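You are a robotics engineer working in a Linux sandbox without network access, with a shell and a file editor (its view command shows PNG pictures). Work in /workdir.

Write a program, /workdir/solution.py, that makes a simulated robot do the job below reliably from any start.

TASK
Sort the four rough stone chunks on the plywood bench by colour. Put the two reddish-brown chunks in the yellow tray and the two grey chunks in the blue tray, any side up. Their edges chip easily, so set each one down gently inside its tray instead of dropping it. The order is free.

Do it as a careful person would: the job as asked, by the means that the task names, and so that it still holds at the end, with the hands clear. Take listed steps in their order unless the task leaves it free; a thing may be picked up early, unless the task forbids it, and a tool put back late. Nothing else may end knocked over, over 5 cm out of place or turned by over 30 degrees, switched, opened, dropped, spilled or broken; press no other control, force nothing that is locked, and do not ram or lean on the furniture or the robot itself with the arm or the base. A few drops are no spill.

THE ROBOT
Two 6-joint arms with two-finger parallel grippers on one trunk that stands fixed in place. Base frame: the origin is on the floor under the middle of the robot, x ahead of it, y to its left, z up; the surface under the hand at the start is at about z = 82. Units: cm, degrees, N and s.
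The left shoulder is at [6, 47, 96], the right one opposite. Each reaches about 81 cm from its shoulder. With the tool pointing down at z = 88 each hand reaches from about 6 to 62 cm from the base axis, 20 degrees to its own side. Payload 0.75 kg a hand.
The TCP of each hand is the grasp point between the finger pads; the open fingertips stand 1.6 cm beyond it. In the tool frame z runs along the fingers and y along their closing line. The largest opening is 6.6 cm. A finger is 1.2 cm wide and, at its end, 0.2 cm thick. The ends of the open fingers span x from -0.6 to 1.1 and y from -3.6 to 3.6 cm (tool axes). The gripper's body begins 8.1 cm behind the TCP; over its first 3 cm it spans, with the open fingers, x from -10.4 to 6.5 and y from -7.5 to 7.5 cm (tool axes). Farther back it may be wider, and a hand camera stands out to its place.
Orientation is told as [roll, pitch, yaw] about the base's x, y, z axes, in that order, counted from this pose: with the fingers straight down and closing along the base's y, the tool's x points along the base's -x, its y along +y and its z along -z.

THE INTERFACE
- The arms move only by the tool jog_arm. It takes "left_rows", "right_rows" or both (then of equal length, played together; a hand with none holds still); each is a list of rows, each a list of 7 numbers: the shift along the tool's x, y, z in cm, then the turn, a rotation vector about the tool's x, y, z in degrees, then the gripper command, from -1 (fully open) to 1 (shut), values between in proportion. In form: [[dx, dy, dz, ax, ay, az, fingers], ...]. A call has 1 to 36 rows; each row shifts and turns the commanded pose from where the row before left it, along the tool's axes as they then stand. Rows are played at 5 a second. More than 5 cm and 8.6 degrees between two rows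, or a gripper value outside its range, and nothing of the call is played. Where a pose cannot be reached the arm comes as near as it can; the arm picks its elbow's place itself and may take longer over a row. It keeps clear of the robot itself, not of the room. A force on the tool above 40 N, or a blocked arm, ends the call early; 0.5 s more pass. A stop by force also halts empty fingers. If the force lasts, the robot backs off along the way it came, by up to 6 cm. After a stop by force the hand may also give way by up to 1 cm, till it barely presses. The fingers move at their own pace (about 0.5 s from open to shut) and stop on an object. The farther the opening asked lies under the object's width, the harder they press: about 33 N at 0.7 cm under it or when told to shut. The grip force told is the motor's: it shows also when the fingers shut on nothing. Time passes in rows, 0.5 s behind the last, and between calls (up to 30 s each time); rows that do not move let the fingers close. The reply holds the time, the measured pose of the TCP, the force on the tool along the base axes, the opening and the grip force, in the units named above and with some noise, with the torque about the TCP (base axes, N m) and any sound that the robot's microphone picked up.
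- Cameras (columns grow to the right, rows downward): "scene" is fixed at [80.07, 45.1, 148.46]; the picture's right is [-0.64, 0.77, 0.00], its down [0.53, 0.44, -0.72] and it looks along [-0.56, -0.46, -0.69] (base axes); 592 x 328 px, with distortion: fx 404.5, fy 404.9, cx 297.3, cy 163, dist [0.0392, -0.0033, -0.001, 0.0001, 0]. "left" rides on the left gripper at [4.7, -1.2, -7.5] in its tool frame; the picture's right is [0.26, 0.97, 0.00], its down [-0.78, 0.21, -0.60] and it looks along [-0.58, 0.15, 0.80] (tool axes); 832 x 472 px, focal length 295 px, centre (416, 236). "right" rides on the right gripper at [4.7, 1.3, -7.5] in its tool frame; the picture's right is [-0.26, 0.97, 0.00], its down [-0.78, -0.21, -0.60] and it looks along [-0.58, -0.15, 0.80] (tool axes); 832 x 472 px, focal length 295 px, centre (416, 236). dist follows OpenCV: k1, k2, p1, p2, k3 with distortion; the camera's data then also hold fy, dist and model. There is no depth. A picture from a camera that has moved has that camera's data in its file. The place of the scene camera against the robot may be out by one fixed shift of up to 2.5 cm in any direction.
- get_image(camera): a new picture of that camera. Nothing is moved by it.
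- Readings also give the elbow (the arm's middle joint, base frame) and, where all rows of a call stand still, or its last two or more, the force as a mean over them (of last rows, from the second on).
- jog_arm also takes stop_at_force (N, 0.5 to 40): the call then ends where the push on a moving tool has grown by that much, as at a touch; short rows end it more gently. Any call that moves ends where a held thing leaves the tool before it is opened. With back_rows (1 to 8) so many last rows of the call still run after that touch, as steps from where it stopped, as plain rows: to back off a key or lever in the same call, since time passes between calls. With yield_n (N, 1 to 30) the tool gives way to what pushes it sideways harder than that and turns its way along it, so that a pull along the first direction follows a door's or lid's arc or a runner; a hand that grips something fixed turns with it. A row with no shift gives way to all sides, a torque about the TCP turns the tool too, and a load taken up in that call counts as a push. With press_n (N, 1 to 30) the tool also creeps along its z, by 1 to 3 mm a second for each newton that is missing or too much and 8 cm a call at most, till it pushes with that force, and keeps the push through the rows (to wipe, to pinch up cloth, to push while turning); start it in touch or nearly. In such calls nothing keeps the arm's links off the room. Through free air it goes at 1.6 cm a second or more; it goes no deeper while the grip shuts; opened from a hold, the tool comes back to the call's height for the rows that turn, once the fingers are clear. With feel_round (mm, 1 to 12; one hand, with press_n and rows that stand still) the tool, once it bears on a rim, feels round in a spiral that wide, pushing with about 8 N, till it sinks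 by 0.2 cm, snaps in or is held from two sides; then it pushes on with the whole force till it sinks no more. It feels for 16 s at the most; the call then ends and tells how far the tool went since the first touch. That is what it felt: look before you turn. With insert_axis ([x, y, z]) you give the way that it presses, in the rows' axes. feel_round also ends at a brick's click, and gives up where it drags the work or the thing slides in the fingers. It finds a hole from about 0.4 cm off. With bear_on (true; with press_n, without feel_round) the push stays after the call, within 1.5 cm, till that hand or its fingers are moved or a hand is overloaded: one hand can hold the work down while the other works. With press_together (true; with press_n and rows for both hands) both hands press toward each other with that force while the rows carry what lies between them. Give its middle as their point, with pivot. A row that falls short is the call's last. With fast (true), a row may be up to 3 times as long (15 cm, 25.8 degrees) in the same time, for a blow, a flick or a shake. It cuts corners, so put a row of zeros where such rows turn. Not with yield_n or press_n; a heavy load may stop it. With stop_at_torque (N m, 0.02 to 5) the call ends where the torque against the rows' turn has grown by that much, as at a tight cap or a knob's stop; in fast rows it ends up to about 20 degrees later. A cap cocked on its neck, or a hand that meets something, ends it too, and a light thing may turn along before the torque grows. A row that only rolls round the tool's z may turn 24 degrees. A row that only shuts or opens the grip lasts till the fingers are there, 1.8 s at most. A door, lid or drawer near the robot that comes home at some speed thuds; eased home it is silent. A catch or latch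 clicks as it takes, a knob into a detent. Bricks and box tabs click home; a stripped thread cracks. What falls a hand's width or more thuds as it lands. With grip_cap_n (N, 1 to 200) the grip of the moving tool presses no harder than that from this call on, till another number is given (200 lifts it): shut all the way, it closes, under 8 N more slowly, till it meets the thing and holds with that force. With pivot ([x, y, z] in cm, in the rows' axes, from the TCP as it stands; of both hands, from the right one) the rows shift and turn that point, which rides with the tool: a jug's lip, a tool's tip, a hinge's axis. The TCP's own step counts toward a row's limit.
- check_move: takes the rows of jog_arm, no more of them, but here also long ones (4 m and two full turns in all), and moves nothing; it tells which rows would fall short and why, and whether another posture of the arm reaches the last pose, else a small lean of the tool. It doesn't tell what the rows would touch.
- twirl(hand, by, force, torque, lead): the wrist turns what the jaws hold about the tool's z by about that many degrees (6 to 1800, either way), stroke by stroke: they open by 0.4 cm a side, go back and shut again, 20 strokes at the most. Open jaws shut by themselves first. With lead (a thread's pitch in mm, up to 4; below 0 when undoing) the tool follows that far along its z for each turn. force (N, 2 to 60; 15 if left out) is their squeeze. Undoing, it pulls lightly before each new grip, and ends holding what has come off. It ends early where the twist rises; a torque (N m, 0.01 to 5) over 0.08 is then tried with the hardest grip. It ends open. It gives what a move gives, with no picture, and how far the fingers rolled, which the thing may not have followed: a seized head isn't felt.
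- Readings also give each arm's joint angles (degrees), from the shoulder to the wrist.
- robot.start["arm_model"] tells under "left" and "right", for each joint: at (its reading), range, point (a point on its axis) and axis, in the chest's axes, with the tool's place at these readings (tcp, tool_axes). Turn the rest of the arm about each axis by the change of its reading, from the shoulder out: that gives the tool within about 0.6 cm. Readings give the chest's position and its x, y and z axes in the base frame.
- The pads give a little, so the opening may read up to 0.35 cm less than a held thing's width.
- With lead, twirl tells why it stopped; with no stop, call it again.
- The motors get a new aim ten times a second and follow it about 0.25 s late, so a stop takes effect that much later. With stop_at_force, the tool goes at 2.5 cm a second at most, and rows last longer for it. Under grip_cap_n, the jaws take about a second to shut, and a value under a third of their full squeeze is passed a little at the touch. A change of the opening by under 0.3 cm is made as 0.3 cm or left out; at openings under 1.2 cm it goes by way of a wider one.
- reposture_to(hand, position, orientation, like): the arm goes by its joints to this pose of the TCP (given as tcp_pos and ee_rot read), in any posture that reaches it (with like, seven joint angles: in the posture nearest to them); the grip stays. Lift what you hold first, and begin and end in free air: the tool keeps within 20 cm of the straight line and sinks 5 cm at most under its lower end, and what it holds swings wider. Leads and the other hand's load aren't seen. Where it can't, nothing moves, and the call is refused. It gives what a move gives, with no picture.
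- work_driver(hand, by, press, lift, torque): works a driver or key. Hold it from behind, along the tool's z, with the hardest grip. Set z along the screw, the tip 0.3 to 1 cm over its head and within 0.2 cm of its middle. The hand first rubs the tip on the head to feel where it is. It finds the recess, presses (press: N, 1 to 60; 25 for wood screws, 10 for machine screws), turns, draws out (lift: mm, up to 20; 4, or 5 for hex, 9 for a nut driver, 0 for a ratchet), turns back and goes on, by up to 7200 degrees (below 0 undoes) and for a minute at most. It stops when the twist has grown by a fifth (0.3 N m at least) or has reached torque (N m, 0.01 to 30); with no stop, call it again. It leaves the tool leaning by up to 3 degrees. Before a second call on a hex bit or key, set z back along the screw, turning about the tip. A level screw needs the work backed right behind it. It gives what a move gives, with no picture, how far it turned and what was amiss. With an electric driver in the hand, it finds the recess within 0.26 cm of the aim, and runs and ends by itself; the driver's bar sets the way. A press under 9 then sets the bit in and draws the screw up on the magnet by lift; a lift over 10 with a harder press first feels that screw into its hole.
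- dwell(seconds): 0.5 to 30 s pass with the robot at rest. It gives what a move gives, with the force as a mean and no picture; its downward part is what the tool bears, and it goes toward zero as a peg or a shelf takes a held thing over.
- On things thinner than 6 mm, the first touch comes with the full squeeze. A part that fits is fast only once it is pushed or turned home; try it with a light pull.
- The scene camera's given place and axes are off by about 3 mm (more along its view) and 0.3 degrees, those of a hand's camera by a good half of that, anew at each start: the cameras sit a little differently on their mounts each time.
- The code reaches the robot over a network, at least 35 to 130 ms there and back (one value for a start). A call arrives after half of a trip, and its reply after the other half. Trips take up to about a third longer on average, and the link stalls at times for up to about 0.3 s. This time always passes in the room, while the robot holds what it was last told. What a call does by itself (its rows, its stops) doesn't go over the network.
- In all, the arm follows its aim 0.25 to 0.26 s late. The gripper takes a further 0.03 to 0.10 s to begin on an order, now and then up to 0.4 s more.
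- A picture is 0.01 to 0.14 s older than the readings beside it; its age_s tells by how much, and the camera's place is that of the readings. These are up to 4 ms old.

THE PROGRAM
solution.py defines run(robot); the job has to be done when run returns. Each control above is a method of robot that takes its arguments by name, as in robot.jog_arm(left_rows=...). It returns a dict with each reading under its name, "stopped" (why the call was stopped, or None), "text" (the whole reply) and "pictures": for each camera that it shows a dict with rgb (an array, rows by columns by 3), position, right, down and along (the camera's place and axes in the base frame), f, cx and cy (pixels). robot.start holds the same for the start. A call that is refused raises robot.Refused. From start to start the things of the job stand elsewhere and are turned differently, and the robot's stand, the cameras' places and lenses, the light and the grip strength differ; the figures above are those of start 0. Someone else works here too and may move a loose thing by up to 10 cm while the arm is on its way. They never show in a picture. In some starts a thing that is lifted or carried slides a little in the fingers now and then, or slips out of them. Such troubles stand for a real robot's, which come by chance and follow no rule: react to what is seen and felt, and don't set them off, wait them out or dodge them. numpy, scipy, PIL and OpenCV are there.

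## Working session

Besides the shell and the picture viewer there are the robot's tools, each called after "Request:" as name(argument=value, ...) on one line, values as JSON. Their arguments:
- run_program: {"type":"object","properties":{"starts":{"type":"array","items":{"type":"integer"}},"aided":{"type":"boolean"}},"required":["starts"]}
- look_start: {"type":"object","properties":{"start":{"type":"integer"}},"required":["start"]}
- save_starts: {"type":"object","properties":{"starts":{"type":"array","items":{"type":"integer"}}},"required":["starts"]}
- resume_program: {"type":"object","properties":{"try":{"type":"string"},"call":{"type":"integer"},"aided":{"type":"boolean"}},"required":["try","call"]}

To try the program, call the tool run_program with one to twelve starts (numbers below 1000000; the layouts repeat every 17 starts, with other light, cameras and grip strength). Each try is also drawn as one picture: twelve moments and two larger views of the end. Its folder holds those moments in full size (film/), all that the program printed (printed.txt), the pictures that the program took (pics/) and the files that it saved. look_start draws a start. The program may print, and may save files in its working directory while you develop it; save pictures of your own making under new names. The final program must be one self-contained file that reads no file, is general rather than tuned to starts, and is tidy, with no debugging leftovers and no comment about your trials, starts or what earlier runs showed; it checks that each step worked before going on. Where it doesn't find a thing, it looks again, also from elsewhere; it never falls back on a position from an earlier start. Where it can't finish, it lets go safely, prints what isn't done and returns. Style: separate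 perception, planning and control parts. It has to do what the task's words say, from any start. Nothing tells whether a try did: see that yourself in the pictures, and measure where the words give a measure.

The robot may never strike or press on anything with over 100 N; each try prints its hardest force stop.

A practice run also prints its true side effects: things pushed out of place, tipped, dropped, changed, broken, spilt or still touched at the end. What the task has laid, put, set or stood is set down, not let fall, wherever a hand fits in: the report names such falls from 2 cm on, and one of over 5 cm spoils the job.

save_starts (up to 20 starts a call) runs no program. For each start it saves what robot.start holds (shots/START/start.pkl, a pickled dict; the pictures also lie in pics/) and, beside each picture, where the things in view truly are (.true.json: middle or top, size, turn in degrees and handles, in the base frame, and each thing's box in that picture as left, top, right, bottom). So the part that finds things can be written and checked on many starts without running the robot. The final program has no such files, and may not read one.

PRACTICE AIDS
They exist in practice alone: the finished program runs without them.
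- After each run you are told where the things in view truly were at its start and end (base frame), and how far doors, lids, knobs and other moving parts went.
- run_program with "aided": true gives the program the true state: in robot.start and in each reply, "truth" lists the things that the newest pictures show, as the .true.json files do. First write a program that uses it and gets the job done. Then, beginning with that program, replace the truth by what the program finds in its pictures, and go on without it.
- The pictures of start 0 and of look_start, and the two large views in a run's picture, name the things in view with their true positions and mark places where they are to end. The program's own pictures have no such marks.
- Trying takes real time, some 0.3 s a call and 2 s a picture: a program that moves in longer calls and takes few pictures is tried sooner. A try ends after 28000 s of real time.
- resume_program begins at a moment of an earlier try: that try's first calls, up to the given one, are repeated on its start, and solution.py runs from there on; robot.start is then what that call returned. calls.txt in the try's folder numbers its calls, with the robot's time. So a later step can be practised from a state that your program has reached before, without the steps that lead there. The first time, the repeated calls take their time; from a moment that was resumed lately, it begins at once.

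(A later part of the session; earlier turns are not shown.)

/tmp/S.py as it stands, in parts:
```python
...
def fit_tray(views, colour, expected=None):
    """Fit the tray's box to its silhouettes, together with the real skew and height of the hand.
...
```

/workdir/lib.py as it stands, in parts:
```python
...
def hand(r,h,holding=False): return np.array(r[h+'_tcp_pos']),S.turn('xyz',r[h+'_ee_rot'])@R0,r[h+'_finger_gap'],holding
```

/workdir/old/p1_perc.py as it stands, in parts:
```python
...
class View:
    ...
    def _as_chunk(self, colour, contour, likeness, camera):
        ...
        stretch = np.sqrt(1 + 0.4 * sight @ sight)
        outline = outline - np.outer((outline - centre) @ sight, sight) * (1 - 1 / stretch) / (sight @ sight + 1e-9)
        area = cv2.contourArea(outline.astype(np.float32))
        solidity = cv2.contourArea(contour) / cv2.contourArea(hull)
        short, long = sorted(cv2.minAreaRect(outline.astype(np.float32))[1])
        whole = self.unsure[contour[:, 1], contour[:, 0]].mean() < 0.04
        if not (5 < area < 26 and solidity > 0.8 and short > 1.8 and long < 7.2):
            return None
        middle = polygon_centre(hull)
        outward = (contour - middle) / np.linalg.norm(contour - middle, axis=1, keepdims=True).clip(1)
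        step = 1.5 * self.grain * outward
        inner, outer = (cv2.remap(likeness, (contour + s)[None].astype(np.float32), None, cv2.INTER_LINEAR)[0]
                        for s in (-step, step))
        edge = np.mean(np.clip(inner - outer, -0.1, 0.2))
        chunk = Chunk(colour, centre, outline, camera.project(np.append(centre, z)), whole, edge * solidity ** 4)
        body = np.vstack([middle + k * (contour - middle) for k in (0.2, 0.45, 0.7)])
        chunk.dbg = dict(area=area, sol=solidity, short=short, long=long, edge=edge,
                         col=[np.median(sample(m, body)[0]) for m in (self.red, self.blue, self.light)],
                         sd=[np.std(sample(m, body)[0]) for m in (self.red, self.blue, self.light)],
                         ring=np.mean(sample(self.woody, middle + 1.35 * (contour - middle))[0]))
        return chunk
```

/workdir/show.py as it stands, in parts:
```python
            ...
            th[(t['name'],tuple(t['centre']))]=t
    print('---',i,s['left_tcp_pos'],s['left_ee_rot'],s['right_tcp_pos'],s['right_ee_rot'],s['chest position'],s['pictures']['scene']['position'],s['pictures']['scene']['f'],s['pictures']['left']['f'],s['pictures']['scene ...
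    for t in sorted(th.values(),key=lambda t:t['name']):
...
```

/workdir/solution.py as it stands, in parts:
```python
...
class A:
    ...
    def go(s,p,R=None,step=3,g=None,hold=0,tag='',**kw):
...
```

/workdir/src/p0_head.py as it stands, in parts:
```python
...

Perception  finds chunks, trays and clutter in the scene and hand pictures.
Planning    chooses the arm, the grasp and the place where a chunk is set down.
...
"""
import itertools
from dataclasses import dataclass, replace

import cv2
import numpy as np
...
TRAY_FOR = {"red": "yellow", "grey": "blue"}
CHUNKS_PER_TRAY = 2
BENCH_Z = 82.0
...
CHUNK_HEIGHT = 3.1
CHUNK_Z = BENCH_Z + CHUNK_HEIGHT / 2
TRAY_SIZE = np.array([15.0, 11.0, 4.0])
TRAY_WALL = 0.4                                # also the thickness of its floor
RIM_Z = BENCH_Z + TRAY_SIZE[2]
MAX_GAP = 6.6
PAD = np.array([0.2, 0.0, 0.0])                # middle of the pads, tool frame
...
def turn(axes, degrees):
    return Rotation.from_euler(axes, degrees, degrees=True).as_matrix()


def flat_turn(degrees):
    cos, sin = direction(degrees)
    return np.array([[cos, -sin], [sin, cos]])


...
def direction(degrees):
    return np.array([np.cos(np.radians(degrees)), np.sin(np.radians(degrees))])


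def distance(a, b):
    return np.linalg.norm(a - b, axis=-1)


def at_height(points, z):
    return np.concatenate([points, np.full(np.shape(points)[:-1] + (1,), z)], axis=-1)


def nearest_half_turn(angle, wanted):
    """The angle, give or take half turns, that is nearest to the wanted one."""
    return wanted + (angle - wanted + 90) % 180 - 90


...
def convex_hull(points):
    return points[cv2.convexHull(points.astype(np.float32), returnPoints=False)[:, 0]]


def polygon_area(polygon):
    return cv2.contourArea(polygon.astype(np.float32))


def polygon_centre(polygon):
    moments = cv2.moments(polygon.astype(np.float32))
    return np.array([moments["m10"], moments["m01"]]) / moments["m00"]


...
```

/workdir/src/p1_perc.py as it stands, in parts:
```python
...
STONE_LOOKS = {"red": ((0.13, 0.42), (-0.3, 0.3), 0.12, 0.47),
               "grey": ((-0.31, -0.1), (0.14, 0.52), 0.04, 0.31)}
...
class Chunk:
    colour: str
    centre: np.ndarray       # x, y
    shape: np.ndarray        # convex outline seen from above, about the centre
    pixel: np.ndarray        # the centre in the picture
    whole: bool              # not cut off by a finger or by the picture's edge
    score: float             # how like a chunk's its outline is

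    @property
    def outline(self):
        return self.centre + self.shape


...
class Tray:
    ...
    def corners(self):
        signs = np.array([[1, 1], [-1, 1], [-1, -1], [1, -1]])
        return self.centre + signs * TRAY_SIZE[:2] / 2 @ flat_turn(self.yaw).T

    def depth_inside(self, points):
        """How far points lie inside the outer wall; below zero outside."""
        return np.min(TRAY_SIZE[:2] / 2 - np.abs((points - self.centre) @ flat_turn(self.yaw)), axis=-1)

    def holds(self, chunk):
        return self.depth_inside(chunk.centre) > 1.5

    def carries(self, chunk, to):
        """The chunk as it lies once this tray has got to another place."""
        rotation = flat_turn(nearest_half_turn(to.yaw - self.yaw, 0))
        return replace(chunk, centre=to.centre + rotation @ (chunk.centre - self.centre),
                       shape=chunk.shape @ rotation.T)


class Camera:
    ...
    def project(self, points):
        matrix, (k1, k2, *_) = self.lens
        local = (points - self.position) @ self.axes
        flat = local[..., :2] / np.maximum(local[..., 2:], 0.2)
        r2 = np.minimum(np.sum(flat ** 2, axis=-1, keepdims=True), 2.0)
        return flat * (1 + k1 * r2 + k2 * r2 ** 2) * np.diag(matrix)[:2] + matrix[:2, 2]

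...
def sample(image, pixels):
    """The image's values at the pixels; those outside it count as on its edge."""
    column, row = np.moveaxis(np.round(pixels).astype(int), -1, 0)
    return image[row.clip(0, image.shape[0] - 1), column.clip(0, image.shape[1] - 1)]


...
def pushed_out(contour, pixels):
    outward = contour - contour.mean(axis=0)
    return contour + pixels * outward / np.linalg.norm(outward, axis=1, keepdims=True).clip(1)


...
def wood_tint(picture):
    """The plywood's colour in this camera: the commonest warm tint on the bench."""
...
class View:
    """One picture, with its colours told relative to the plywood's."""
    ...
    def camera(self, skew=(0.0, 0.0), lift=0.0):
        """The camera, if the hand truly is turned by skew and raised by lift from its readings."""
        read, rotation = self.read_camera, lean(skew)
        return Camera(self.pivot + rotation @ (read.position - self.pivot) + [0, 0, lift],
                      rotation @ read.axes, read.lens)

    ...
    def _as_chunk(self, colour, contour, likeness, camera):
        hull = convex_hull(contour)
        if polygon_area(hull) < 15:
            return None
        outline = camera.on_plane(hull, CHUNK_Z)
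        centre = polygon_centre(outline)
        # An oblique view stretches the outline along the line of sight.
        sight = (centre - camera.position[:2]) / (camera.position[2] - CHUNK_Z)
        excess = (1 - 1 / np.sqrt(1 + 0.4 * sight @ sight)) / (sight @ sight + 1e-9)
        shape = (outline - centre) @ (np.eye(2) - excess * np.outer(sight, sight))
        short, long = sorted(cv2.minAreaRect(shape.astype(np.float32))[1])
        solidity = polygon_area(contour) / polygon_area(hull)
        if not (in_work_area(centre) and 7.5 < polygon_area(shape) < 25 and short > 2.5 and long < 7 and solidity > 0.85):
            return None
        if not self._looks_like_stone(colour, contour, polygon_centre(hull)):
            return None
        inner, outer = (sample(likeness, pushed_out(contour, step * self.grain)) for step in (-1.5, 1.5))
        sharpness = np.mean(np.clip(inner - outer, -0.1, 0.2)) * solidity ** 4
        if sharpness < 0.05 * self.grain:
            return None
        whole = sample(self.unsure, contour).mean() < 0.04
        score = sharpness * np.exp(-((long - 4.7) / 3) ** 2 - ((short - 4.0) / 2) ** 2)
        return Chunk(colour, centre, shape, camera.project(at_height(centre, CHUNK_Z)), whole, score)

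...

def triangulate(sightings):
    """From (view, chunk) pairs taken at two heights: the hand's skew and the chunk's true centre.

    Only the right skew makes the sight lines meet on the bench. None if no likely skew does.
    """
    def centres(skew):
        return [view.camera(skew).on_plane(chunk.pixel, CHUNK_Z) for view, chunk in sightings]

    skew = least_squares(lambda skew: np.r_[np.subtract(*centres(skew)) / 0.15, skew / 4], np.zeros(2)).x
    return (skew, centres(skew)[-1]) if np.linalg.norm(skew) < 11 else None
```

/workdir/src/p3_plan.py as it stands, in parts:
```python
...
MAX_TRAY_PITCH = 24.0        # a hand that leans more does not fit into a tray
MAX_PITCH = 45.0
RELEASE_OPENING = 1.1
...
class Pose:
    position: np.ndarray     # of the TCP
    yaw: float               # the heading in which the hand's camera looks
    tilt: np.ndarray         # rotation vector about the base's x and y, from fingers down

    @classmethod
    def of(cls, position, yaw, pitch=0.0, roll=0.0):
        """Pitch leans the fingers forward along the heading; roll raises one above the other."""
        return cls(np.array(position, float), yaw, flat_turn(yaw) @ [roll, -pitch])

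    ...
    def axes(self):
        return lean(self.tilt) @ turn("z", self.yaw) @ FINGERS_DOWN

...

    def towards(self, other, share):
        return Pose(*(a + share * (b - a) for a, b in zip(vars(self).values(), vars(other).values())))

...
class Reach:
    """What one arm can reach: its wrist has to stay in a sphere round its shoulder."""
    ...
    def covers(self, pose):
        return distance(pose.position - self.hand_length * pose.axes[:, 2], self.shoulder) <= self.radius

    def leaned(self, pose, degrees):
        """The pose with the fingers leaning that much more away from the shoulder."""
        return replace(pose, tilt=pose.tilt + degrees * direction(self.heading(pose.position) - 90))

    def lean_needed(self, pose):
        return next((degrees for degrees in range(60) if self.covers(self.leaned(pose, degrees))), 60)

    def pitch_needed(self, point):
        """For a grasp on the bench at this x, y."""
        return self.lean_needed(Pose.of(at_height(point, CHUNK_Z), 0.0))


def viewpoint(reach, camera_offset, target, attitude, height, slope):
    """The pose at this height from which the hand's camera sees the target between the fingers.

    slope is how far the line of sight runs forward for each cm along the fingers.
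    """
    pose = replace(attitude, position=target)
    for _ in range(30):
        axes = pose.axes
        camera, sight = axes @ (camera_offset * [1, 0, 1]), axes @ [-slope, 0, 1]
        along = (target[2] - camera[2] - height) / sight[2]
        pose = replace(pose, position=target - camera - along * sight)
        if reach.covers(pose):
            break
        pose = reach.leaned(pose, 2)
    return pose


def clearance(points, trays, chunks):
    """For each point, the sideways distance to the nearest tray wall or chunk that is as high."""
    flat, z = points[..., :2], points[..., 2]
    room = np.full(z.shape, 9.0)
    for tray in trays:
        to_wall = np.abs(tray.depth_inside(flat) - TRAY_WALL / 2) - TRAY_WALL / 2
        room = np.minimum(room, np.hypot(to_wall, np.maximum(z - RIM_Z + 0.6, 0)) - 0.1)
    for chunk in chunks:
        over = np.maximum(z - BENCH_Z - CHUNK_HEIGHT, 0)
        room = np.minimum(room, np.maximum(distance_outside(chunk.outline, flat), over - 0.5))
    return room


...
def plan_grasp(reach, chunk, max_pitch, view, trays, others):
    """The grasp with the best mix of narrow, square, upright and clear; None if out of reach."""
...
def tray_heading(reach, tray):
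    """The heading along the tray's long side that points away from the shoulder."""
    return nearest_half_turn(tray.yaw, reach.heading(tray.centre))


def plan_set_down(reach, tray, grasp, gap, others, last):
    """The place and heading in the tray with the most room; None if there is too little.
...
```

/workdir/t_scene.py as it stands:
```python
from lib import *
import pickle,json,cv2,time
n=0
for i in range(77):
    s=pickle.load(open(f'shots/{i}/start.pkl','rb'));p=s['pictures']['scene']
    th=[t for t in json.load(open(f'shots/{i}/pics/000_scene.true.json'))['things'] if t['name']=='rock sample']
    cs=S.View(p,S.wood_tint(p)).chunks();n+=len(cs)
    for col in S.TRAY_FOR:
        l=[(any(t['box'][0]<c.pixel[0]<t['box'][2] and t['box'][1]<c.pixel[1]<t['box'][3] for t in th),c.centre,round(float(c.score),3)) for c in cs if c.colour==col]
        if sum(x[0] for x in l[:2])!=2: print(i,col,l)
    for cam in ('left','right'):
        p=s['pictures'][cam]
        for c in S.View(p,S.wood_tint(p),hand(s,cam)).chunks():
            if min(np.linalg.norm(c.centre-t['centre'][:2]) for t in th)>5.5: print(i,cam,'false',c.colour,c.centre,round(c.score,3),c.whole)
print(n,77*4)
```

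```bash
cd /workdir && python - <<'EOF'
s=open('src/p1_perc.py').read()
s=s.replace('''    score: float             # how like a chunk's its outline is
''','''    in_tray: bool            # a tray's colour shows round it
    score: float             # how like a chunk's its outline is
''')
old=s[s.index("        if not self._looks_like_stone"):s.index("def triangulate")]
new='''        middle = polygon_centre(hull)
        body = np.vstack([middle + k * (contour - middle) for k in (0.2, 0.45, 0.7)])
        ring = middle + 1.4 * (contour - middle)
        ring = ring[~sample(self.unsure, ring)]
        on_wood = sample(self.woody, ring)
        in_tray = sample(self.trays["yellow"], ring) | sample(self.trays["blue"], ring)
        if np.sum(on_wood | in_tray) < 0.55 * len(ring) or not self._is_stone(colour, body, ring[on_wood]):
            return None
        inner, outer = (sample(likeness, pushed_out(contour, step * self.grain)) for step in (-1.5, 1.5))
        sharpness = np.mean(np.clip(inner - outer, -0.1, 0.2)) * solidity ** 4
        if sharpness < 0.05 * self.grain:
            return None
        return Chunk(colour, centre, shape, camera.project(at_height(centre, CHUNK_Z)),
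                     whole=sample(self.unsure, contour).mean() < 0.04, in_tray=in_tray.sum() > 0.6 * len(ring),
                     score=sharpness * np.exp(-((long - 4.7) / 3) ** 2 - ((short - 4.0) / 2) ** 2))

    def _is_stone(self, colour, body, wood):
        """Whether the pixels of body are evenly of the stone's tint, faceted and darker than the wood."""
        red, blue, light = (sample(channel, body) for channel in (self.red, self.blue, self.light))
        reds, blues, tint_spread, light_spread = STONE_LOOKS[colour]
        return (reds[0] < np.median(red) < reds[1] and blues[0] < np.median(blue) < blues[1]
                and red.std() < tint_spread and 0.022 < light.std() < light_spread
                and (len(wood) < len(body) / 5 or np.median(light) < np.percentile(sample(self.light, wood), 75)))


'''
s=s.replace(old,new);open('src/p1_perc.py','w').write(s)
s=open('src/p0_head.py').read().replace("import itertools\nfrom dataclasses import dataclass, replace\n","import itertools\nfrom dataclasses import dataclass, replace\nfrom functools import partial\n");open('src/p0_head.py','w').write(s)
EOF
cat > src/p4_ctrl.py <<'EOF'
# ========================================================================== control

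TRAVEL_Z = 93.5              # hand and load pass over everything near the chunks
OVER_RIM_Z = 91.0
DOWN = np.array([0.0, 0.0, -1.0])
GRIP_FORCE = 30
TOUCH_FORCE = 6
MAX_STEPS = 120
MAX_FAILURES = 4             # at one place on the bench


class Trouble(Exception):
    """A step did not work as planned."""


class Arm:
    """One arm with its gripper and camera."""

    def __init__(self, robot, side):
        self.robot, self.side, self.reading = robot, side, robot.start
        self.reach = Reach(robot.start["arm_model"][side], np.array(robot.start["chest position"]))
        picture = robot.start["pictures"][side]
        self.tint = wood_tint(picture)
        self.aim = self.measured                 # the commanded pose
        self.opening = MAX_GAP                   # the commanded gap
        self.eye = (np.array(picture["position"]) - self.aim.position) @ self.aim.axes

    @property
    def measured(self):
        position = np.array(self.reading[f"{self.side}_tcp_pos"])
        rotation = turn("xyz", self.reading[f"{self.side}_ee_rot"])
        yaw = np.degrees(np.arctan2(rotation[1, 0] - rotation[0, 1], rotation[0, 0] + rotation[1, 1]))
        heading = self.reach.heading(position)
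        tilt = Rotation.from_matrix(rotation @ turn("z", -yaw)).as_rotvec(degrees=True)[:2]
        return Pose(position, heading + (yaw - heading + 180) % 360 - 180, tilt)

    @property
    def gap(self):
        return self.reading[f"{self.side}_finger_gap"]

    @property
    def holding(self):
        return self.opening == 0 and self.gap > 1.8

    def look(self):
        picture = self.robot.get_image(camera=self.side)["pictures"][self.side]
        pose = self.measured
        return View(picture, self.tint, (pose.position, pose.axes, self.gap, self.holding))

    def look_at(self, target, yaw, height, slope):
        self.travel(viewpoint(self.reach, self.eye, Pose.of(target, yaw), height, slope))
        return self.look()

    def _jog(self, poses, **options):
        """Go through the poses, one row each; returns why the call was stopped, if it was."""
        held, rows = self.holding, []
        for before, after in zip([self.aim] + poses, poses):
            twist = Rotation.from_matrix(before.axes.T @ after.axes).as_rotvec(degrees=True)
            row = np.r_[(after.position - before.position) @ before.axes, twist, 1 - 2 * self.opening / MAX_GAP]
            rows.append(row.tolist())
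        try:
            self.reading = self.robot.jog_arm(**{f"{self.side}_rows": rows}, **options)
        except self.robot.Refused as refusal:
            raise Trouble(f"a move of the {self.side} arm was refused: {refusal}") from refusal
        self.aim = self.measured if self.reading["stopped"] else poses[-1]
        if held and not self.holding:
            raise Trouble("the chunk slipped out of the fingers")
        return self.reading["stopped"]

    def move(self, pose, step=3.0):
        """Go straight to the pose, leaning the hand as far as it takes to reach it."""
        start, pose = self.aim, self.reach.fitted(pose)
        turning = abs(pose.yaw - start.yaw) + distance(pose.tilt, start.tilt)
        count = int(max(distance(pose.position, start.position) / step, turning / 8)) + 1
        path = [start.towards(pose, k / count) for k in range(1, count + 1)] + [pose]
        for first in range(0, len(path), 36):
            stopped = self._jog(path[first:first + 36])
            if stopped:
                raise Trouble(f"the {self.side} arm was stopped: {stopped}")

    def rise(self, height=TRAVEL_Z):
        if self.aim.position[2] < height - 0.6:
            self.move(self.aim.raised_to(height), step=2.0)

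    def travel(self, pose):
        self.rise()
        if not self.holding:
            self.opening = MAX_GAP
        self.move(pose)

    def park(self):
        position = self.reach.shoulder * [1, 0.9, 1] + [24, 0, 10]
        if distance(self.aim.position, position) > 1:
            self.travel(Pose.of(position, 0.0))

    def set_gap(self, opening):
        self.opening = float(np.clip(opening, 0, MAX_GAP))
        self._jog([self.aim] * 2, grip_cap_n=GRIP_FORCE)

    def settle_over(self, pose, way):
        """Bring the TCP onto the line along which it will go to the pose, as the readings tell."""
        for attempt in range(4):
            position = self.measured.position
            error = pose.position - position - way * (pose.position[2] - position[2]) / way[2]
            if attempt and np.linalg.norm(error) < 0.25:
                return
            self.move(replace(pose, position=self.aim.position + error), step=1.5)

    def feel_down(self, pose, way):
        """Creep along the way to the pose until something is touched; returns the TCP's height."""
        start, expected, height = self.aim, pose.position[2], np.inf
        top, tilt = start.position[2], self.reach.fitted(pose).tilt

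        def at(z):
            share = np.clip((top - z) / max(top - expected - 0.5, 0.5), 0, 1)
            return Pose(start.position + way * (z - top) / way[2], start.yaw, start.tilt + share * (tilt - start.tilt))

        levels = np.r_[np.arange(top, expected + 1.2, -0.5), np.arange(expected + 1.0, expected - 2.6, -0.25)]
        for _ in range(5):
            ahead = levels[levels < self.aim.position[2] - 0.1][:36]
            stopped = len(ahead) and self._jog([at(z) for z in ahead], stop_at_force=TOUCH_FORCE)
            before, height = height, self.measured.position[2]
            if stopped and "row's line" in stopped:
                self.aim = at(height)
            # Friction in the joints can feign a touch; a real one lets the hand get no farther.
            if height < expected + 0.6 or before - height < 0.4:
                break
        if height < expected - 1.6:
            raise Trouble("nothing was felt where the bench should be")
        return height

    def let_go(self):
        """Open just enough to leave the chunk where it lies, and draw the fingers off it."""
        self.set_gap(self.gap + RELEASE_OPENING)
        self.rise()


class World:
    """What is known of the trays and the chunks."""

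    def __init__(self):
        self.trays = {}                          # by the colour of the chunks that belong in them
        self.lost = set(TRAY_FOR)                # trays that have to be searched for
        self.located = set()                     # trays that a hand has seen from near
        self.checked = set()                     # trays looked into since the last grasp
        self.settled = {colour: [] for colour in TRAY_FOR}       # chunks set down in their tray
        self.loose = []                          # all other chunks
        self.on_bench = []                       # points known to lie over the bench
        self.mirages = []                        # places where a close look found no chunk
        self.failures = []                       # places where a chunk could not be taken

    def missing(self, colour):
        return CHUNKS_PER_TRAY - len(self.settled[colour])

    def done(self):
        return all(colour in self.checked and self.missing(colour) <= 0 for colour in TRAY_FOR)

    def chunks(self):
        return self.loose + [chunk for chunks in self.settled.values() for chunk in chunks]

    def obstacles(self, chunk):
        """The trays, and the chunks other than this one."""
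        return list(self.trays.values()), [other for other in self.chunks() if distance(other.centre, chunk.centre) > 3]

    def is_settled(self, chunk):
        return any(distance(chunk.centre, other.centre) < 3.2 for other in self.settled[chunk.colour])

    def in_a_tray(self, chunk):
        return any(tray.holds(chunk) for tray in self.trays.values())

    def forget(self, chunk, radius=4.5):
        self.loose = [other for other in self.loose
                      if other.colour != chunk.colour or distance(other.centre, chunk.centre) > radius]

    def remember(self, chunks):
        for chunk in chunks:
            self.forget(chunk)
        self.loose += [chunk for chunk in chunks if not self.is_settled(chunk)]

    def remember_tray(self, colour, tray):
        if colour in self.trays:
            self.settled[colour] = [self.trays[colour].carries(chunk, tray) for chunk in self.settled[colour]]
        self.trays[colour] = tray
        self.lost.discard(colour)

    def doubt_tray(self, colour):
        self.located.discard(colour)
        self.checked.discard(colour)


class Sorter:
    """Looks for trays and chunks and moves the chunks one by one."""

    def __init__(self, robot):
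        self.robot, self.world = robot, World()
        self.arms = [Arm(robot, side) for side in ("left", "right")]
        self.scene_tint = wood_tint(robot.start["pictures"]["scene"])

    def arm_at(self, point):
        return min(self.arms, key=lambda arm: distance(arm.reach.shoulder[:2], point))

    def use(self, arm):
        """Get every other arm out of the way."""
        for other in self.arms:
            if other is not arm:
                other.park()
        return arm

    # ---- looking

    def scene_view(self):
        return View(self.robot.get_image(camera="scene")["pictures"]["scene"], self.scene_tint)

    def survey(self):
        """Take rough places of trays and chunks from the scene camera."""
        world = self.world
        self.use(None)
        view = self.scene_view()
        chunks = [chunk for chunk in view.chunks() if all(distance(chunk.centre, p) > 3 for p in world.mirages)]
        for colour in TRAY_FOR:
            fit = fit_tray([view], TRAY_FOR[colour])
            if fit:
                chunks = [chunk for chunk in chunks if fit.tray.depth_inside(chunk.centre) < 0]
                if colour in world.lost or distance(fit.tray.centre, world.trays[colour].centre) > 5:
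                    world.remember_tray(colour, fit.tray)
                    world.doubt_tray(colour)
        for colour in TRAY_FOR:
            world.remember([chunk for chunk in chunks if chunk.colour == colour][:world.missing(colour)])

    def scan(self, point):
        """Look over one part of the bench with a hand."""
        world, point = self.world, np.array(point, float)
        view = self.use(self.arm_at(point)).look_at(at_height(point, CHUNK_Z), 0.0, height=104, slope=0.35)
        for colour in list(world.lost):
            fit = fit_tray([view], TRAY_FOR[colour])
            if fit:
                world.remember_tray(colour, fit.tray)
        world.remember([chunk for chunk in view.chunks() if not chunk.in_tray and distance(chunk.centre, point) < 22])

    def inspect_tray(self, colour):
        """Look into a tray with an empty hand: where it stands and what lies in it."""
        world = self.world
        for _ in range(3):
            tray = world.trays[colour]
            arm = self.use(self.arm_at(tray.centre))
            view = arm.look_at(at_height(tray.centre, RIM_Z), tray_heading(arm.reach, tray), height=100, slope=0.42)
            fit = fit_tray([view], tray.colour, tray)
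            if fit is None:
                world.lost.add(colour)
                world.doubt_tray(colour)
                raise Trouble(f"the {tray.colour} tray is not where it was")
            world.remember_tray(colour, fit.tray)
            if distance(fit.tray.centre, tray.centre) < 4 and abs(nearest_half_turn(fit.tray.yaw - tray.yaw, 0)) < 20:
                break
        chunks = [chunk for chunk in view.chunks(fit.camera) if fit.tray.depth_inside(chunk.centre) > -6]
        world.settled[colour] = [chunk for chunk in chunks
                                 if chunk.colour == colour and fit.tray.holds(chunk) and world.is_settled(chunk)]
        world.loose = [chunk for chunk in world.loose if not fit.tray.holds(chunk)]
        world.remember(chunks)
        world.on_bench += list(fit.tray.corners())
        world.located.add(colour)
        world.checked.add(colour)

    def match(self, view, expected, radius, camera=None):
        """The loose chunk of the expected one's colour that the view shows nearest to it."""
        world = self.world
        chunks = [chunk for chunk in view.chunks(camera) if distance(chunk.centre, expected.centre) < 14]
        near = [chunk for chunk in chunks if chunk.colour == expected.colour and not world.is_settled(chunk)
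                and distance(chunk.centre, expected.centre) < radius]
        found = min(near, key=lambda chunk: distance(chunk.centre, expected.centre), default=None)
        world.remember([chunk for chunk in chunks if chunk is found or chunk.whole and not chunk.in_tray])
        return found

    def find_chunk(self, arm, chunk):
        """Look at a chunk from above and behind, so that what stands round it shows too."""
        world = self.world
        for _ in range(3):
            expected = chunk
            view = arm.look_at(at_height(chunk.centre, CHUNK_Z), arm.reach.heading(chunk.centre), height=98, slope=0.42)
            world.forget(expected, 0.1)
            chunk = self.match(view, expected, 12)
            if chunk and chunk.in_tray:
                colour = min(world.trays, key=lambda colour: distance(world.trays[colour].centre, chunk.centre))
                fit = fit_tray([view], TRAY_FOR[colour], world.trays[colour])
                if fit:
                    world.remember_tray(colour, fit.tray)
                    world.forget(chunk, 0.1)
                    chunk = self.match(view, expected, 12, fit.camera)
            if chunk is None:
                world.mirages.append(expected.centre)
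                world.checked.clear()
                raise Trouble("no chunk lies where one was expected")
            if chunk.whole and distance(chunk.centre, expected.centre) < 4.5:
                break
        world.on_bench.append(chunk.centre)
        return view, chunk

    def find_tray(self, arm, colour, grasp):
        """With a chunk in the hand only the tray's near end shows: see it from two heights."""
        for _ in range(6):
            views = []
            for height, slope in ((96.5, 0.14), (OVER_RIM_Z, 0.1)):
                tray = self.world.trays[colour]
                heading = tray_heading(arm.reach, tray)
                end = at_height(tray.centre - TRAY_SIZE[0] / 2 * direction(heading), RIM_Z)
                pose = viewpoint(arm.reach, arm.eye, Pose.of(end, heading, grasp.pitch, grasp.roll), height, slope)
                (arm.move if views else arm.travel)(pose)
                views.append(arm.look())
                fit = fit_tray(views, tray.colour, tray)
                if fit is None or fit.doubt > 2.5:
                    self.relocate_tray(arm, colour, fit)
                    break
                self.world.remember_tray(colour, fit.tray)
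                if distance(fit.tray.centre, tray.centre) > 3:
                    break
            else:
                return views, fit
        raise Trouble(f"the {TRAY_FOR[colour]} tray was not found")

    def relocate_tray(self, arm, colour, fit):
        """The tray's end did not show: look again from higher up and with the scene camera."""
        tray = self.world.trays[colour]
        if fit is None:
            arm.rise(104)
            fit = fit_tray([arm.look()], tray.colour, tray) or fit_tray([self.scene_view()], tray.colour, tray)
        if fit:
            back = 4 * (fit.doubt > 2.5) * direction(tray_heading(arm.reach, fit.tray))
            self.world.remember_tray(colour, replace(fit.tray, centre=fit.tray.centre - back))

    def find_stopover(self, arm, owner, chunk, grasp):
        """Choose a free place on the bench, look at it, and choose again by what is seen."""
        plan = partial(plan_stopover, arm.reach, owner.reach, chunk, grasp, *self.world.obstacles(chunk),
                       convex_hull(np.array(self.world.on_bench)))
        place = plan()
        if place is None:
            raise Trouble("no place on the bench lies within reach of both hands")
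        return plan(arm.look_at(at_height(place[0], CHUNK_Z), arm.reach.heading(place[0]), height=102, slope=0.35))

    # ---- taking

    def line_up(self, arm, chunk, grasp, floor):
        """Close in on the chunk along the fingers' line; returns it, the grasping pose and the way."""
        sightings = []
        for above in (14.0, 6.8):
            attitude = Pose.of(at_height(chunk.centre, floor + CHUNK_HEIGHT / 2), grasp.yaw, grasp.pitch, grasp.roll)
            arm.move(viewpoint(arm.reach, PAD, attitude, floor + above, slope=0.0))
            view = arm.look()
            chunk = self.match(view, chunk, 3.0)
            if chunk is None:
                raise Trouble("the chunk is no longer where it was")
            sightings.append((view, chunk))
        found = triangulate(sightings)
        if found is None:
            raise Trouble("the chunk has moved between two looks")
        skew, centre = found
        pose = grasp.pose(centre, floor=floor)
        way, pose = pose.axes[:, 2], replace(pose, tilt=pose.tilt - skew)
        arm.opening = grasp.opening
        arm.settle_over(pose, way)
        return replace(chunk, centre=centre), pose, way

    def pick(self, arm, chunk, grasp):
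        """Grasp the chunk; returns the TCP's height over the floor that it lies on."""
        floor = BENCH_Z + TRAY_WALL * self.world.in_a_tray(chunk)
        chunk, pose, way = self.line_up(arm, chunk, grasp, floor)
        self.world.checked.clear()
        height = arm.feel_down(pose, way)
        if height > pose.position[2] + 1.2:
            raise Trouble("a finger came down on something")
        if self.match(arm.look(), chunk, 1.6) is None:
            raise Trouble("the chunk is not between the fingers")
        arm.set_gap(0)
        if not arm.holding or arm.gap < grasp.width - 1.5:
            arm.set_gap(grasp.opening)
            raise Trouble("the fingers did not close on the chunk")
        self.world.forget(chunk, 3.0)
        return height - floor

    # ---- setting down

    def lower(self, arm, pose):
        """Lower the held chunk until it rests, at about this pose, and let it go."""
        arm.settle_over(pose, DOWN)
        if arm.feel_down(pose, DOWN) > pose.position[2] + 1.6:
            raise Trouble("the chunk came down on something")
        arm.let_go()

    def put_in_tray(self, arm, chunk, grasp, grip_height):
        world, colour = self.world, chunk.colour
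        views, fit = self.find_tray(arm, colour, grasp)
        for _ in range(3):
            inside = [other for other in world.chunks() if fit.tray.depth_inside(other.centre) > 0]
            place = plan_set_down(arm.reach, fit.tray, grasp, arm.gap, inside, last=world.missing(colour) == 1)
            if place is None:
                world.loose, world.settled[colour] = world.loose + world.settled[colour], []
                raise Trouble("what lies in the tray leaves no room")
            pose = grasp.pose(*place)
            pose = replace(pose, tilt=pose.tilt - fit.skew[:2])
            if distance(pose.position[:2], arm.measured.position[:2]) < 1.5:
                break
            arm.move(pose.raised_to(OVER_RIM_Z))
            views.append(arm.look())
            fit = fit_tray(views, fit.tray.colour, fit.tray)
            if fit is None:
                raise Trouble("the tray has moved")
            world.remember_tray(colour, fit.tray)
        self.lower(arm, pose.raised_to(BENCH_Z + TRAY_WALL + grip_height))
        world.settled[colour].append(replace(chunk, centre=place[0], shape=grasp.shape @ flat_turn(place[1]).T))

    def put_on_bench(self, arm, chunk, grasp, grip_height, spot, yaw):
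        pose = grasp.pose(spot, yaw)
        arm.travel(pose.raised_to(TRAVEL_Z))
        arm.move(pose.raised_to(OVER_RIM_Z))
        self.lower(arm, pose.raised_to(BENCH_Z + grip_height))
        self.world.remember([replace(chunk, centre=spot)])

    # ---- the job

    def owner(self, chunk):
        return self.arm_at(self.world.trays[chunk.colour].centre)

    def carrier(self, chunk):
        """The arm that is to take the chunk, and whether it can bring it right into the tray."""
        if self.owner(chunk).reach.pitch_needed(chunk.centre) <= MAX_TRAY_PITCH - 3:
            return self.owner(chunk), True
        return self.arm_at(chunk.centre), False

    def next_chunk(self):
        """The loose chunk that is easiest to bring to its tray."""
        world = self.world

        def effort(chunk):
            failures = sum(distance(chunk.centre, place) < 4 for place in world.failures)
            pitch = self.owner(chunk).reach.pitch_needed(chunk.centre)
            return failures, not world.in_a_tray(chunk), pitch // 8, chunk.colour, pitch

        wanted = [chunk for chunk in world.loose if chunk.colour not in world.lost and world.missing(chunk.colour) > 0]
        return min((chunk for chunk in wanted if effort(chunk)[0] < MAX_FAILURES), key=effort, default=None)

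    def move_chunk(self, chunk):
        """Bring a chunk into its tray or, if it lies too far for that, nearer to the tray's arm."""
        world = self.world
        arm = self.use(self.carrier(chunk)[0])
        view, chunk = self.find_chunk(arm, chunk)
        carrier, direct = self.carrier(chunk)
        if carrier is not arm:
            return
        world.failures.append(chunk.centre)
        grasp = plan_grasp(arm.reach, chunk, MAX_TRAY_PITCH if direct else MAX_PITCH, view, *world.obstacles(chunk))
        if grasp is None:
            raise Trouble("the chunk is out of reach")
        stopover = None if direct else self.find_stopover(arm, self.owner(chunk), chunk, grasp)
        load = arm, chunk, grasp, self.pick(arm, chunk, grasp)
        world.failures.pop()

        deliver = partial(self.put_in_tray, *load) if direct else partial(self.put_on_bench, *load, *stopover)
        spots = np.linspace(chunk.centre, np.mean(world.on_bench, axis=0), 4)
        for put in [deliver, deliver] + [partial(self.put_on_bench, *load, spot, grasp.yaw) for spot in spots]:
            try:
                put()
                break
            except Trouble as trouble:
                print(trouble)
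                if not arm.holding:
                    world.remember([replace(chunk, centre=arm.measured.position[:2])])
                    break
        if arm.holding:
            arm.let_go()
        if direct:
            world.located.discard(chunk.colour)

    def sort(self):
        world = self.world
        searches = [self.survey] + [partial(self.scan, point) for point in
                                    itertools.product((42, 54, 33), (8, -8, 24, -24, 42, -42))]
        untried = 2 * searches
        for _ in range(MAX_STEPS):
            chunk = self.next_chunk()
            due = sorted(set(TRAY_FOR) - world.lost - (world.located if chunk else world.checked))
            try:
                if due:
                    self.inspect_tray(min(due, key=lambda colour: colour in world.located))
                elif chunk:
                    self.move_chunk(chunk)
                    untried = 2 * searches
                elif untried and not world.done():
                    untried.pop(0)()
                else:
                    return
            except Trouble as trouble:
                print(trouble)


def run(robot):
    sorter = Sorter(robot)
    sorter.sort()
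    try:
        sorter.use(None)
    except Trouble as trouble:
        print(trouble)
    for colour, tray in TRAY_FOR.items():
        count = len(sorter.world.settled[colour])
        outcome = "Done" if count >= CHUNKS_PER_TRAY and colour in sorter.world.checked else "Not done"
        print(f"{outcome}: {count} of {CHUNKS_PER_TRAY} {colour} chunks are known to lie in the {tray} tray.")
EOF
python - <<'EOF'
s=open('/workdir/src/p3_plan.py').read()
s=s.replace('''    def towards(self''','''    def raised_to(self, z):
        return replace(self, position=at_height(self.position[:2], z))

    def towards(self''')
s=s.replace('''    def pitch_needed(self''','''    def fitted(self, pose):
        return self.leaned(pose, self.lean_needed(pose))

    def pitch_needed(self''')
old=s[s.index("def viewpoint"):s.index("def clearance")]
new='''def viewpoint(reach, eye, pose, height, slope):
    """The pose, backed off to this height so that its position is seen between the fingers.

    The line of sight starts at eye (tool frame) and runs forward by slope for each cm down.
    """
    target = pose.position
    for _ in range(30):
        offset, sight = pose.axes @ (eye * [1, 0, 1]), pose.axes @ [-slope, 0, 1]
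        pose = replace(pose, position=target - offset - sight * (target[2] - offset[2] - height) / sight[2])
        if reach.covers(pose):
            break
        pose = reach.leaned(pose, 2)
    return pose


'''
s=s.replace(old,new);open('/workdir/src/p3_plan.py','w').write(s)
EOF
cat > shim.py <<'EOF'


# ---------------------------------------------------------------- development shim
import pickle as _pk, time as _tm, traceback as _tb
np.set_printoptions(precision=2, suppress=True, linewidth=200)
_LOG, _TXT = [], []
_real_run, _real_print = run, print
def print(*a):
    _TXT.append('!! ' + ' '.join(map(str, a))); _real_print(*a)
def _t(*a): _TXT.append(' '.join(map(str, a)))
class _Spy:
    def __init__(s, r): s.r = r; s.start = r.start; s.Refused = r.Refused; s.n = 0; s.truth = r.start.get('truth')
    def __getattr__(s, name):
        def f(**k):
            r = getattr(s.r, name)(**k); s.n += 1
            _LOG.append((s.n, name, k, {a: ({c: {x: y for x, y in p.items() if x != 'rgb'} for c, p in b.items()} if a == 'pictures' else b) for a, b in r.items()}))
            if name == 'jog_arm':
                h = 'left' if 'left_rows' in k else 'right'
                _t(f"  {s.n} t{r['time_s']} {h[0]} n{len(k[h+'_rows'])}", r[h+'_tcp_pos'], r[h+'_ee_rot'], 'F', r[h+'_ft_force'], 'gap', r[h+'_finger_gap'], r[h+'_gripper_force'], (r['stopped'] or '')[:150], *[f'{a}={b}' for a, b in r.items() if 'sound' in a])
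            else: _t(f'  {s.n} pic', k.get('camera'))
            return r
        return f
def _short(x):
    if isinstance(x, Chunk): return f'<{x.colour} {x.centre} w{int(x.whole)} t{int(x.in_tray)} s{x.score:.2f} a{polygon_area(x.shape):.0f}>'
    if isinstance(x, Tray): return f'<{x.colour} {x.centre} {x.yaw % 180:.0f}>'
    if isinstance(x, TrayFit): return f'{_short(x.tray)} skew {x.skew} doubt {x.doubt:.2f}'
    if isinstance(x, Grasp): return f'<grasp yaw {x.yaw:.0f} p {x.pitch} r {x.roll} w {x.width:.2f} o {x.opening:.2f}>'
    if isinstance(x, Pose): return f'<{x.position} {x.yaw:.0f} {x.tilt}>'
    if isinstance(x, (list, tuple)): return '[' + ', '.join(map(_short, x)) + ']'
    if isinstance(x, float): return f'{x:.2f}'
    if isinstance(x, (View, Camera, Arm, Sorter, Reach)): return '.'
    return str(x)
def _wrap(owner, name, args=False):
    f = owner[name] if isinstance(owner, dict) else getattr(owner, name)
    def g(*a, **k):
        if args: _t('>>', name, _short(a[1:]))
        t = _tm.process_time(); r = f(*a, **k); t = _tm.process_time() - t
        if not args or r is not None: _t('    ', name, '->', _short(r), f'({t:.1f}s)' if t > .5 else '')
        return r
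    if isinstance(owner, dict): owner[name] = g
    else: setattr(owner, name, g)
for _n in ('fit_tray', 'triangulate', 'plan_grasp', 'plan_set_down', 'plan_stopover'): _wrap(globals(), _n)
_wrap(View, 'chunks')
for _n in ('survey', 'scan', 'inspect_tray', 'move_chunk', 'put_in_tray', 'put_on_bench'): _wrap(Sorter, _n, True)
_wrap(Arm, 'feel_down', True)
def run(robot):
    try: _real_run(_Spy(robot))
    except Exception: print(_tb.format_exc())
    finally:
        open('trace.txt', 'w').write('\n'.join(_TXT) + '\n')
        _pk.dump(({k: v for k, v in robot.start.items()}, _LOG), open('log.pkl', 'wb'))
EOF
cat > mk.sh <<'EOF'
#!/bin/bash
cd /workdir; cat src/p*.py > solution.py; [ "$1" = final ] || cat shim.py >> solution.py; python -c "import solution" && wc -l solution.py
EOF
chmod +x mk.sh; ./mk.sh; python t_scene.py | tail -3
```

```text
1232 solution.py
44 grey [(True, array([57.08,  8.82]), 0.148), (False, array([ 34.15, -20.32]), 0.061), (False, array([33.94, -2.28]), 0.048)]
60 grey [(True, array([48.84,  4.26]), 0.111), (False, array([56.42,  7.08]), 0.092), (True, array([38.11,  2.46]), 0.067)]
354 308
```

Request:
run_program(starts=[1], aided=true)

```text
start 1: the program ran to its end; ended at 1001 s after 508 calls; force stops 0; side effects: none; picture: runs/008_start1/film.png
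truly, at the start (base frame, cm): rock sample middle [33.1, 11.2, 83.5], turned -109.0 degrees; parts tray middle [40.5, 25.3, 84.0], turned -64.0 degrees; rock sample middle [37.1, 1.4, 83.5], turned 11.0 degrees; parts tray middle [46.0, -22.4, 84.0], turned 154.0 degrees; rock sample middle [45.9, 11.3, 83.5], turned 159.0 degrees; rock sample middle [46.7, -0.5, 83.5], turned 39.0 degrees; blue servo horn middle [58.7, 30.4, 86.3], turned to -40.0 degrees (shut -80.0, open 80.0); servo middle [59.0, 31.9, 83.8], turned -86.0 degrees; circuit board middle [59.2, 13.9, 82.8], turned -92.0 degrees; red servo horn middle [59.3, 38.5, 86.3], turned to 50.0 degrees (shut -80.0, open 80.0); servo middle [59.0, 39.9, 83.8], turned -96.0 degrees; circuit board middle [59.2, 3.9, 82.8], turned -90.0 degrees; servo tester dial middle [70.0, 19.0, 88.2], turned to 0.0 degrees (shut 0.0, open 120.0); battery cell middle [59.0, -18.1, 85.2], turned -70.0 degrees; circuit board middle [59.2, -6.1, 82.8], turned -89.0 degrees
truly, at the end (base frame, cm): rock sample middle [40.1, -9.6, 83.2], turned 47.0 degrees; parts tray middle [40.5, 25.3, 84.0], turned -64.0 degrees; rock sample middle [42.2, 2.4, 83.5], turned 6.0 degrees; parts tray middle [46.0, -22.4, 84.0], turned 154.0 degrees; rock sample middle [45.9, 11.3, 83.5], turned 159.0 degrees; rock sample middle [47.9, -1.3, 83.5], turned 45.0 degrees; battery cell middle [59.0, -36.1, 85.2], turned -70.0 degrees; soldering station switch middle [53.8, -69.0, 86.0], turned to -0.0 degrees (shut 0.0, open 24.0); battery cell middle [59.0, -18.1, 85.2], turned -70.0 degrees; iron lead middle [39.7, -77.1, 82.7]
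truly, parts that move: blue servo horn turns from -80 (shut) to 80 (open) degrees: -40 at the start, -40 to -40 on the way, -40 at the end; red servo horn turns from -80 (shut) to 80 (open) degrees: 50 at the start, 50 to 50 on the way, 50 at the end; servo tester dial turns from 0 (shut) to 120 (open) degrees: 0 at the start, 0 to 0 on the way, 0 at the end; soldering station switch turns from 0 (shut) to 24 (open) degrees: -0 at the start, -0 to -0 on the way, -0 at the end; cell tester contact arm turns from 0 (shut) to 110 (open) degrees: 110 at the start, 110 to 110 on the way, 110 at the end; board programmer flash key slides from 0 (shut) to 3 (open) mm: -0 at the start, -0 to -0 on the way, -0 at the end; cell tester test key slides from 0 (shut) to 3 (open) mm: -0 at the start, -0 to -0 on the way, -0 at the end; board programmer safety lid turns from 0 (shut) to 100 (open) degrees: -0 at the start, -0 to -0 on the way, -0 at the end
a finger came down on something
the chunk is no longer where it was
a finger came down on something
a finger came down on something
the chunk came down on something
the chunk came down on something
the chunk came down on something
the chunk came down on something
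the chunk came down on something
the chunk came down on something
the chunk came down on something
the chunk came down on something
the chunk came down on something
the chunk came down on something
the chunk came down on something
the chunk came down on something
a finger came down on something
Not done: 0 of 2 red chunks are known to lie in the yellow tray.
Not done: 0 of 2 grey chunks are known to lie in the blue tray.
```

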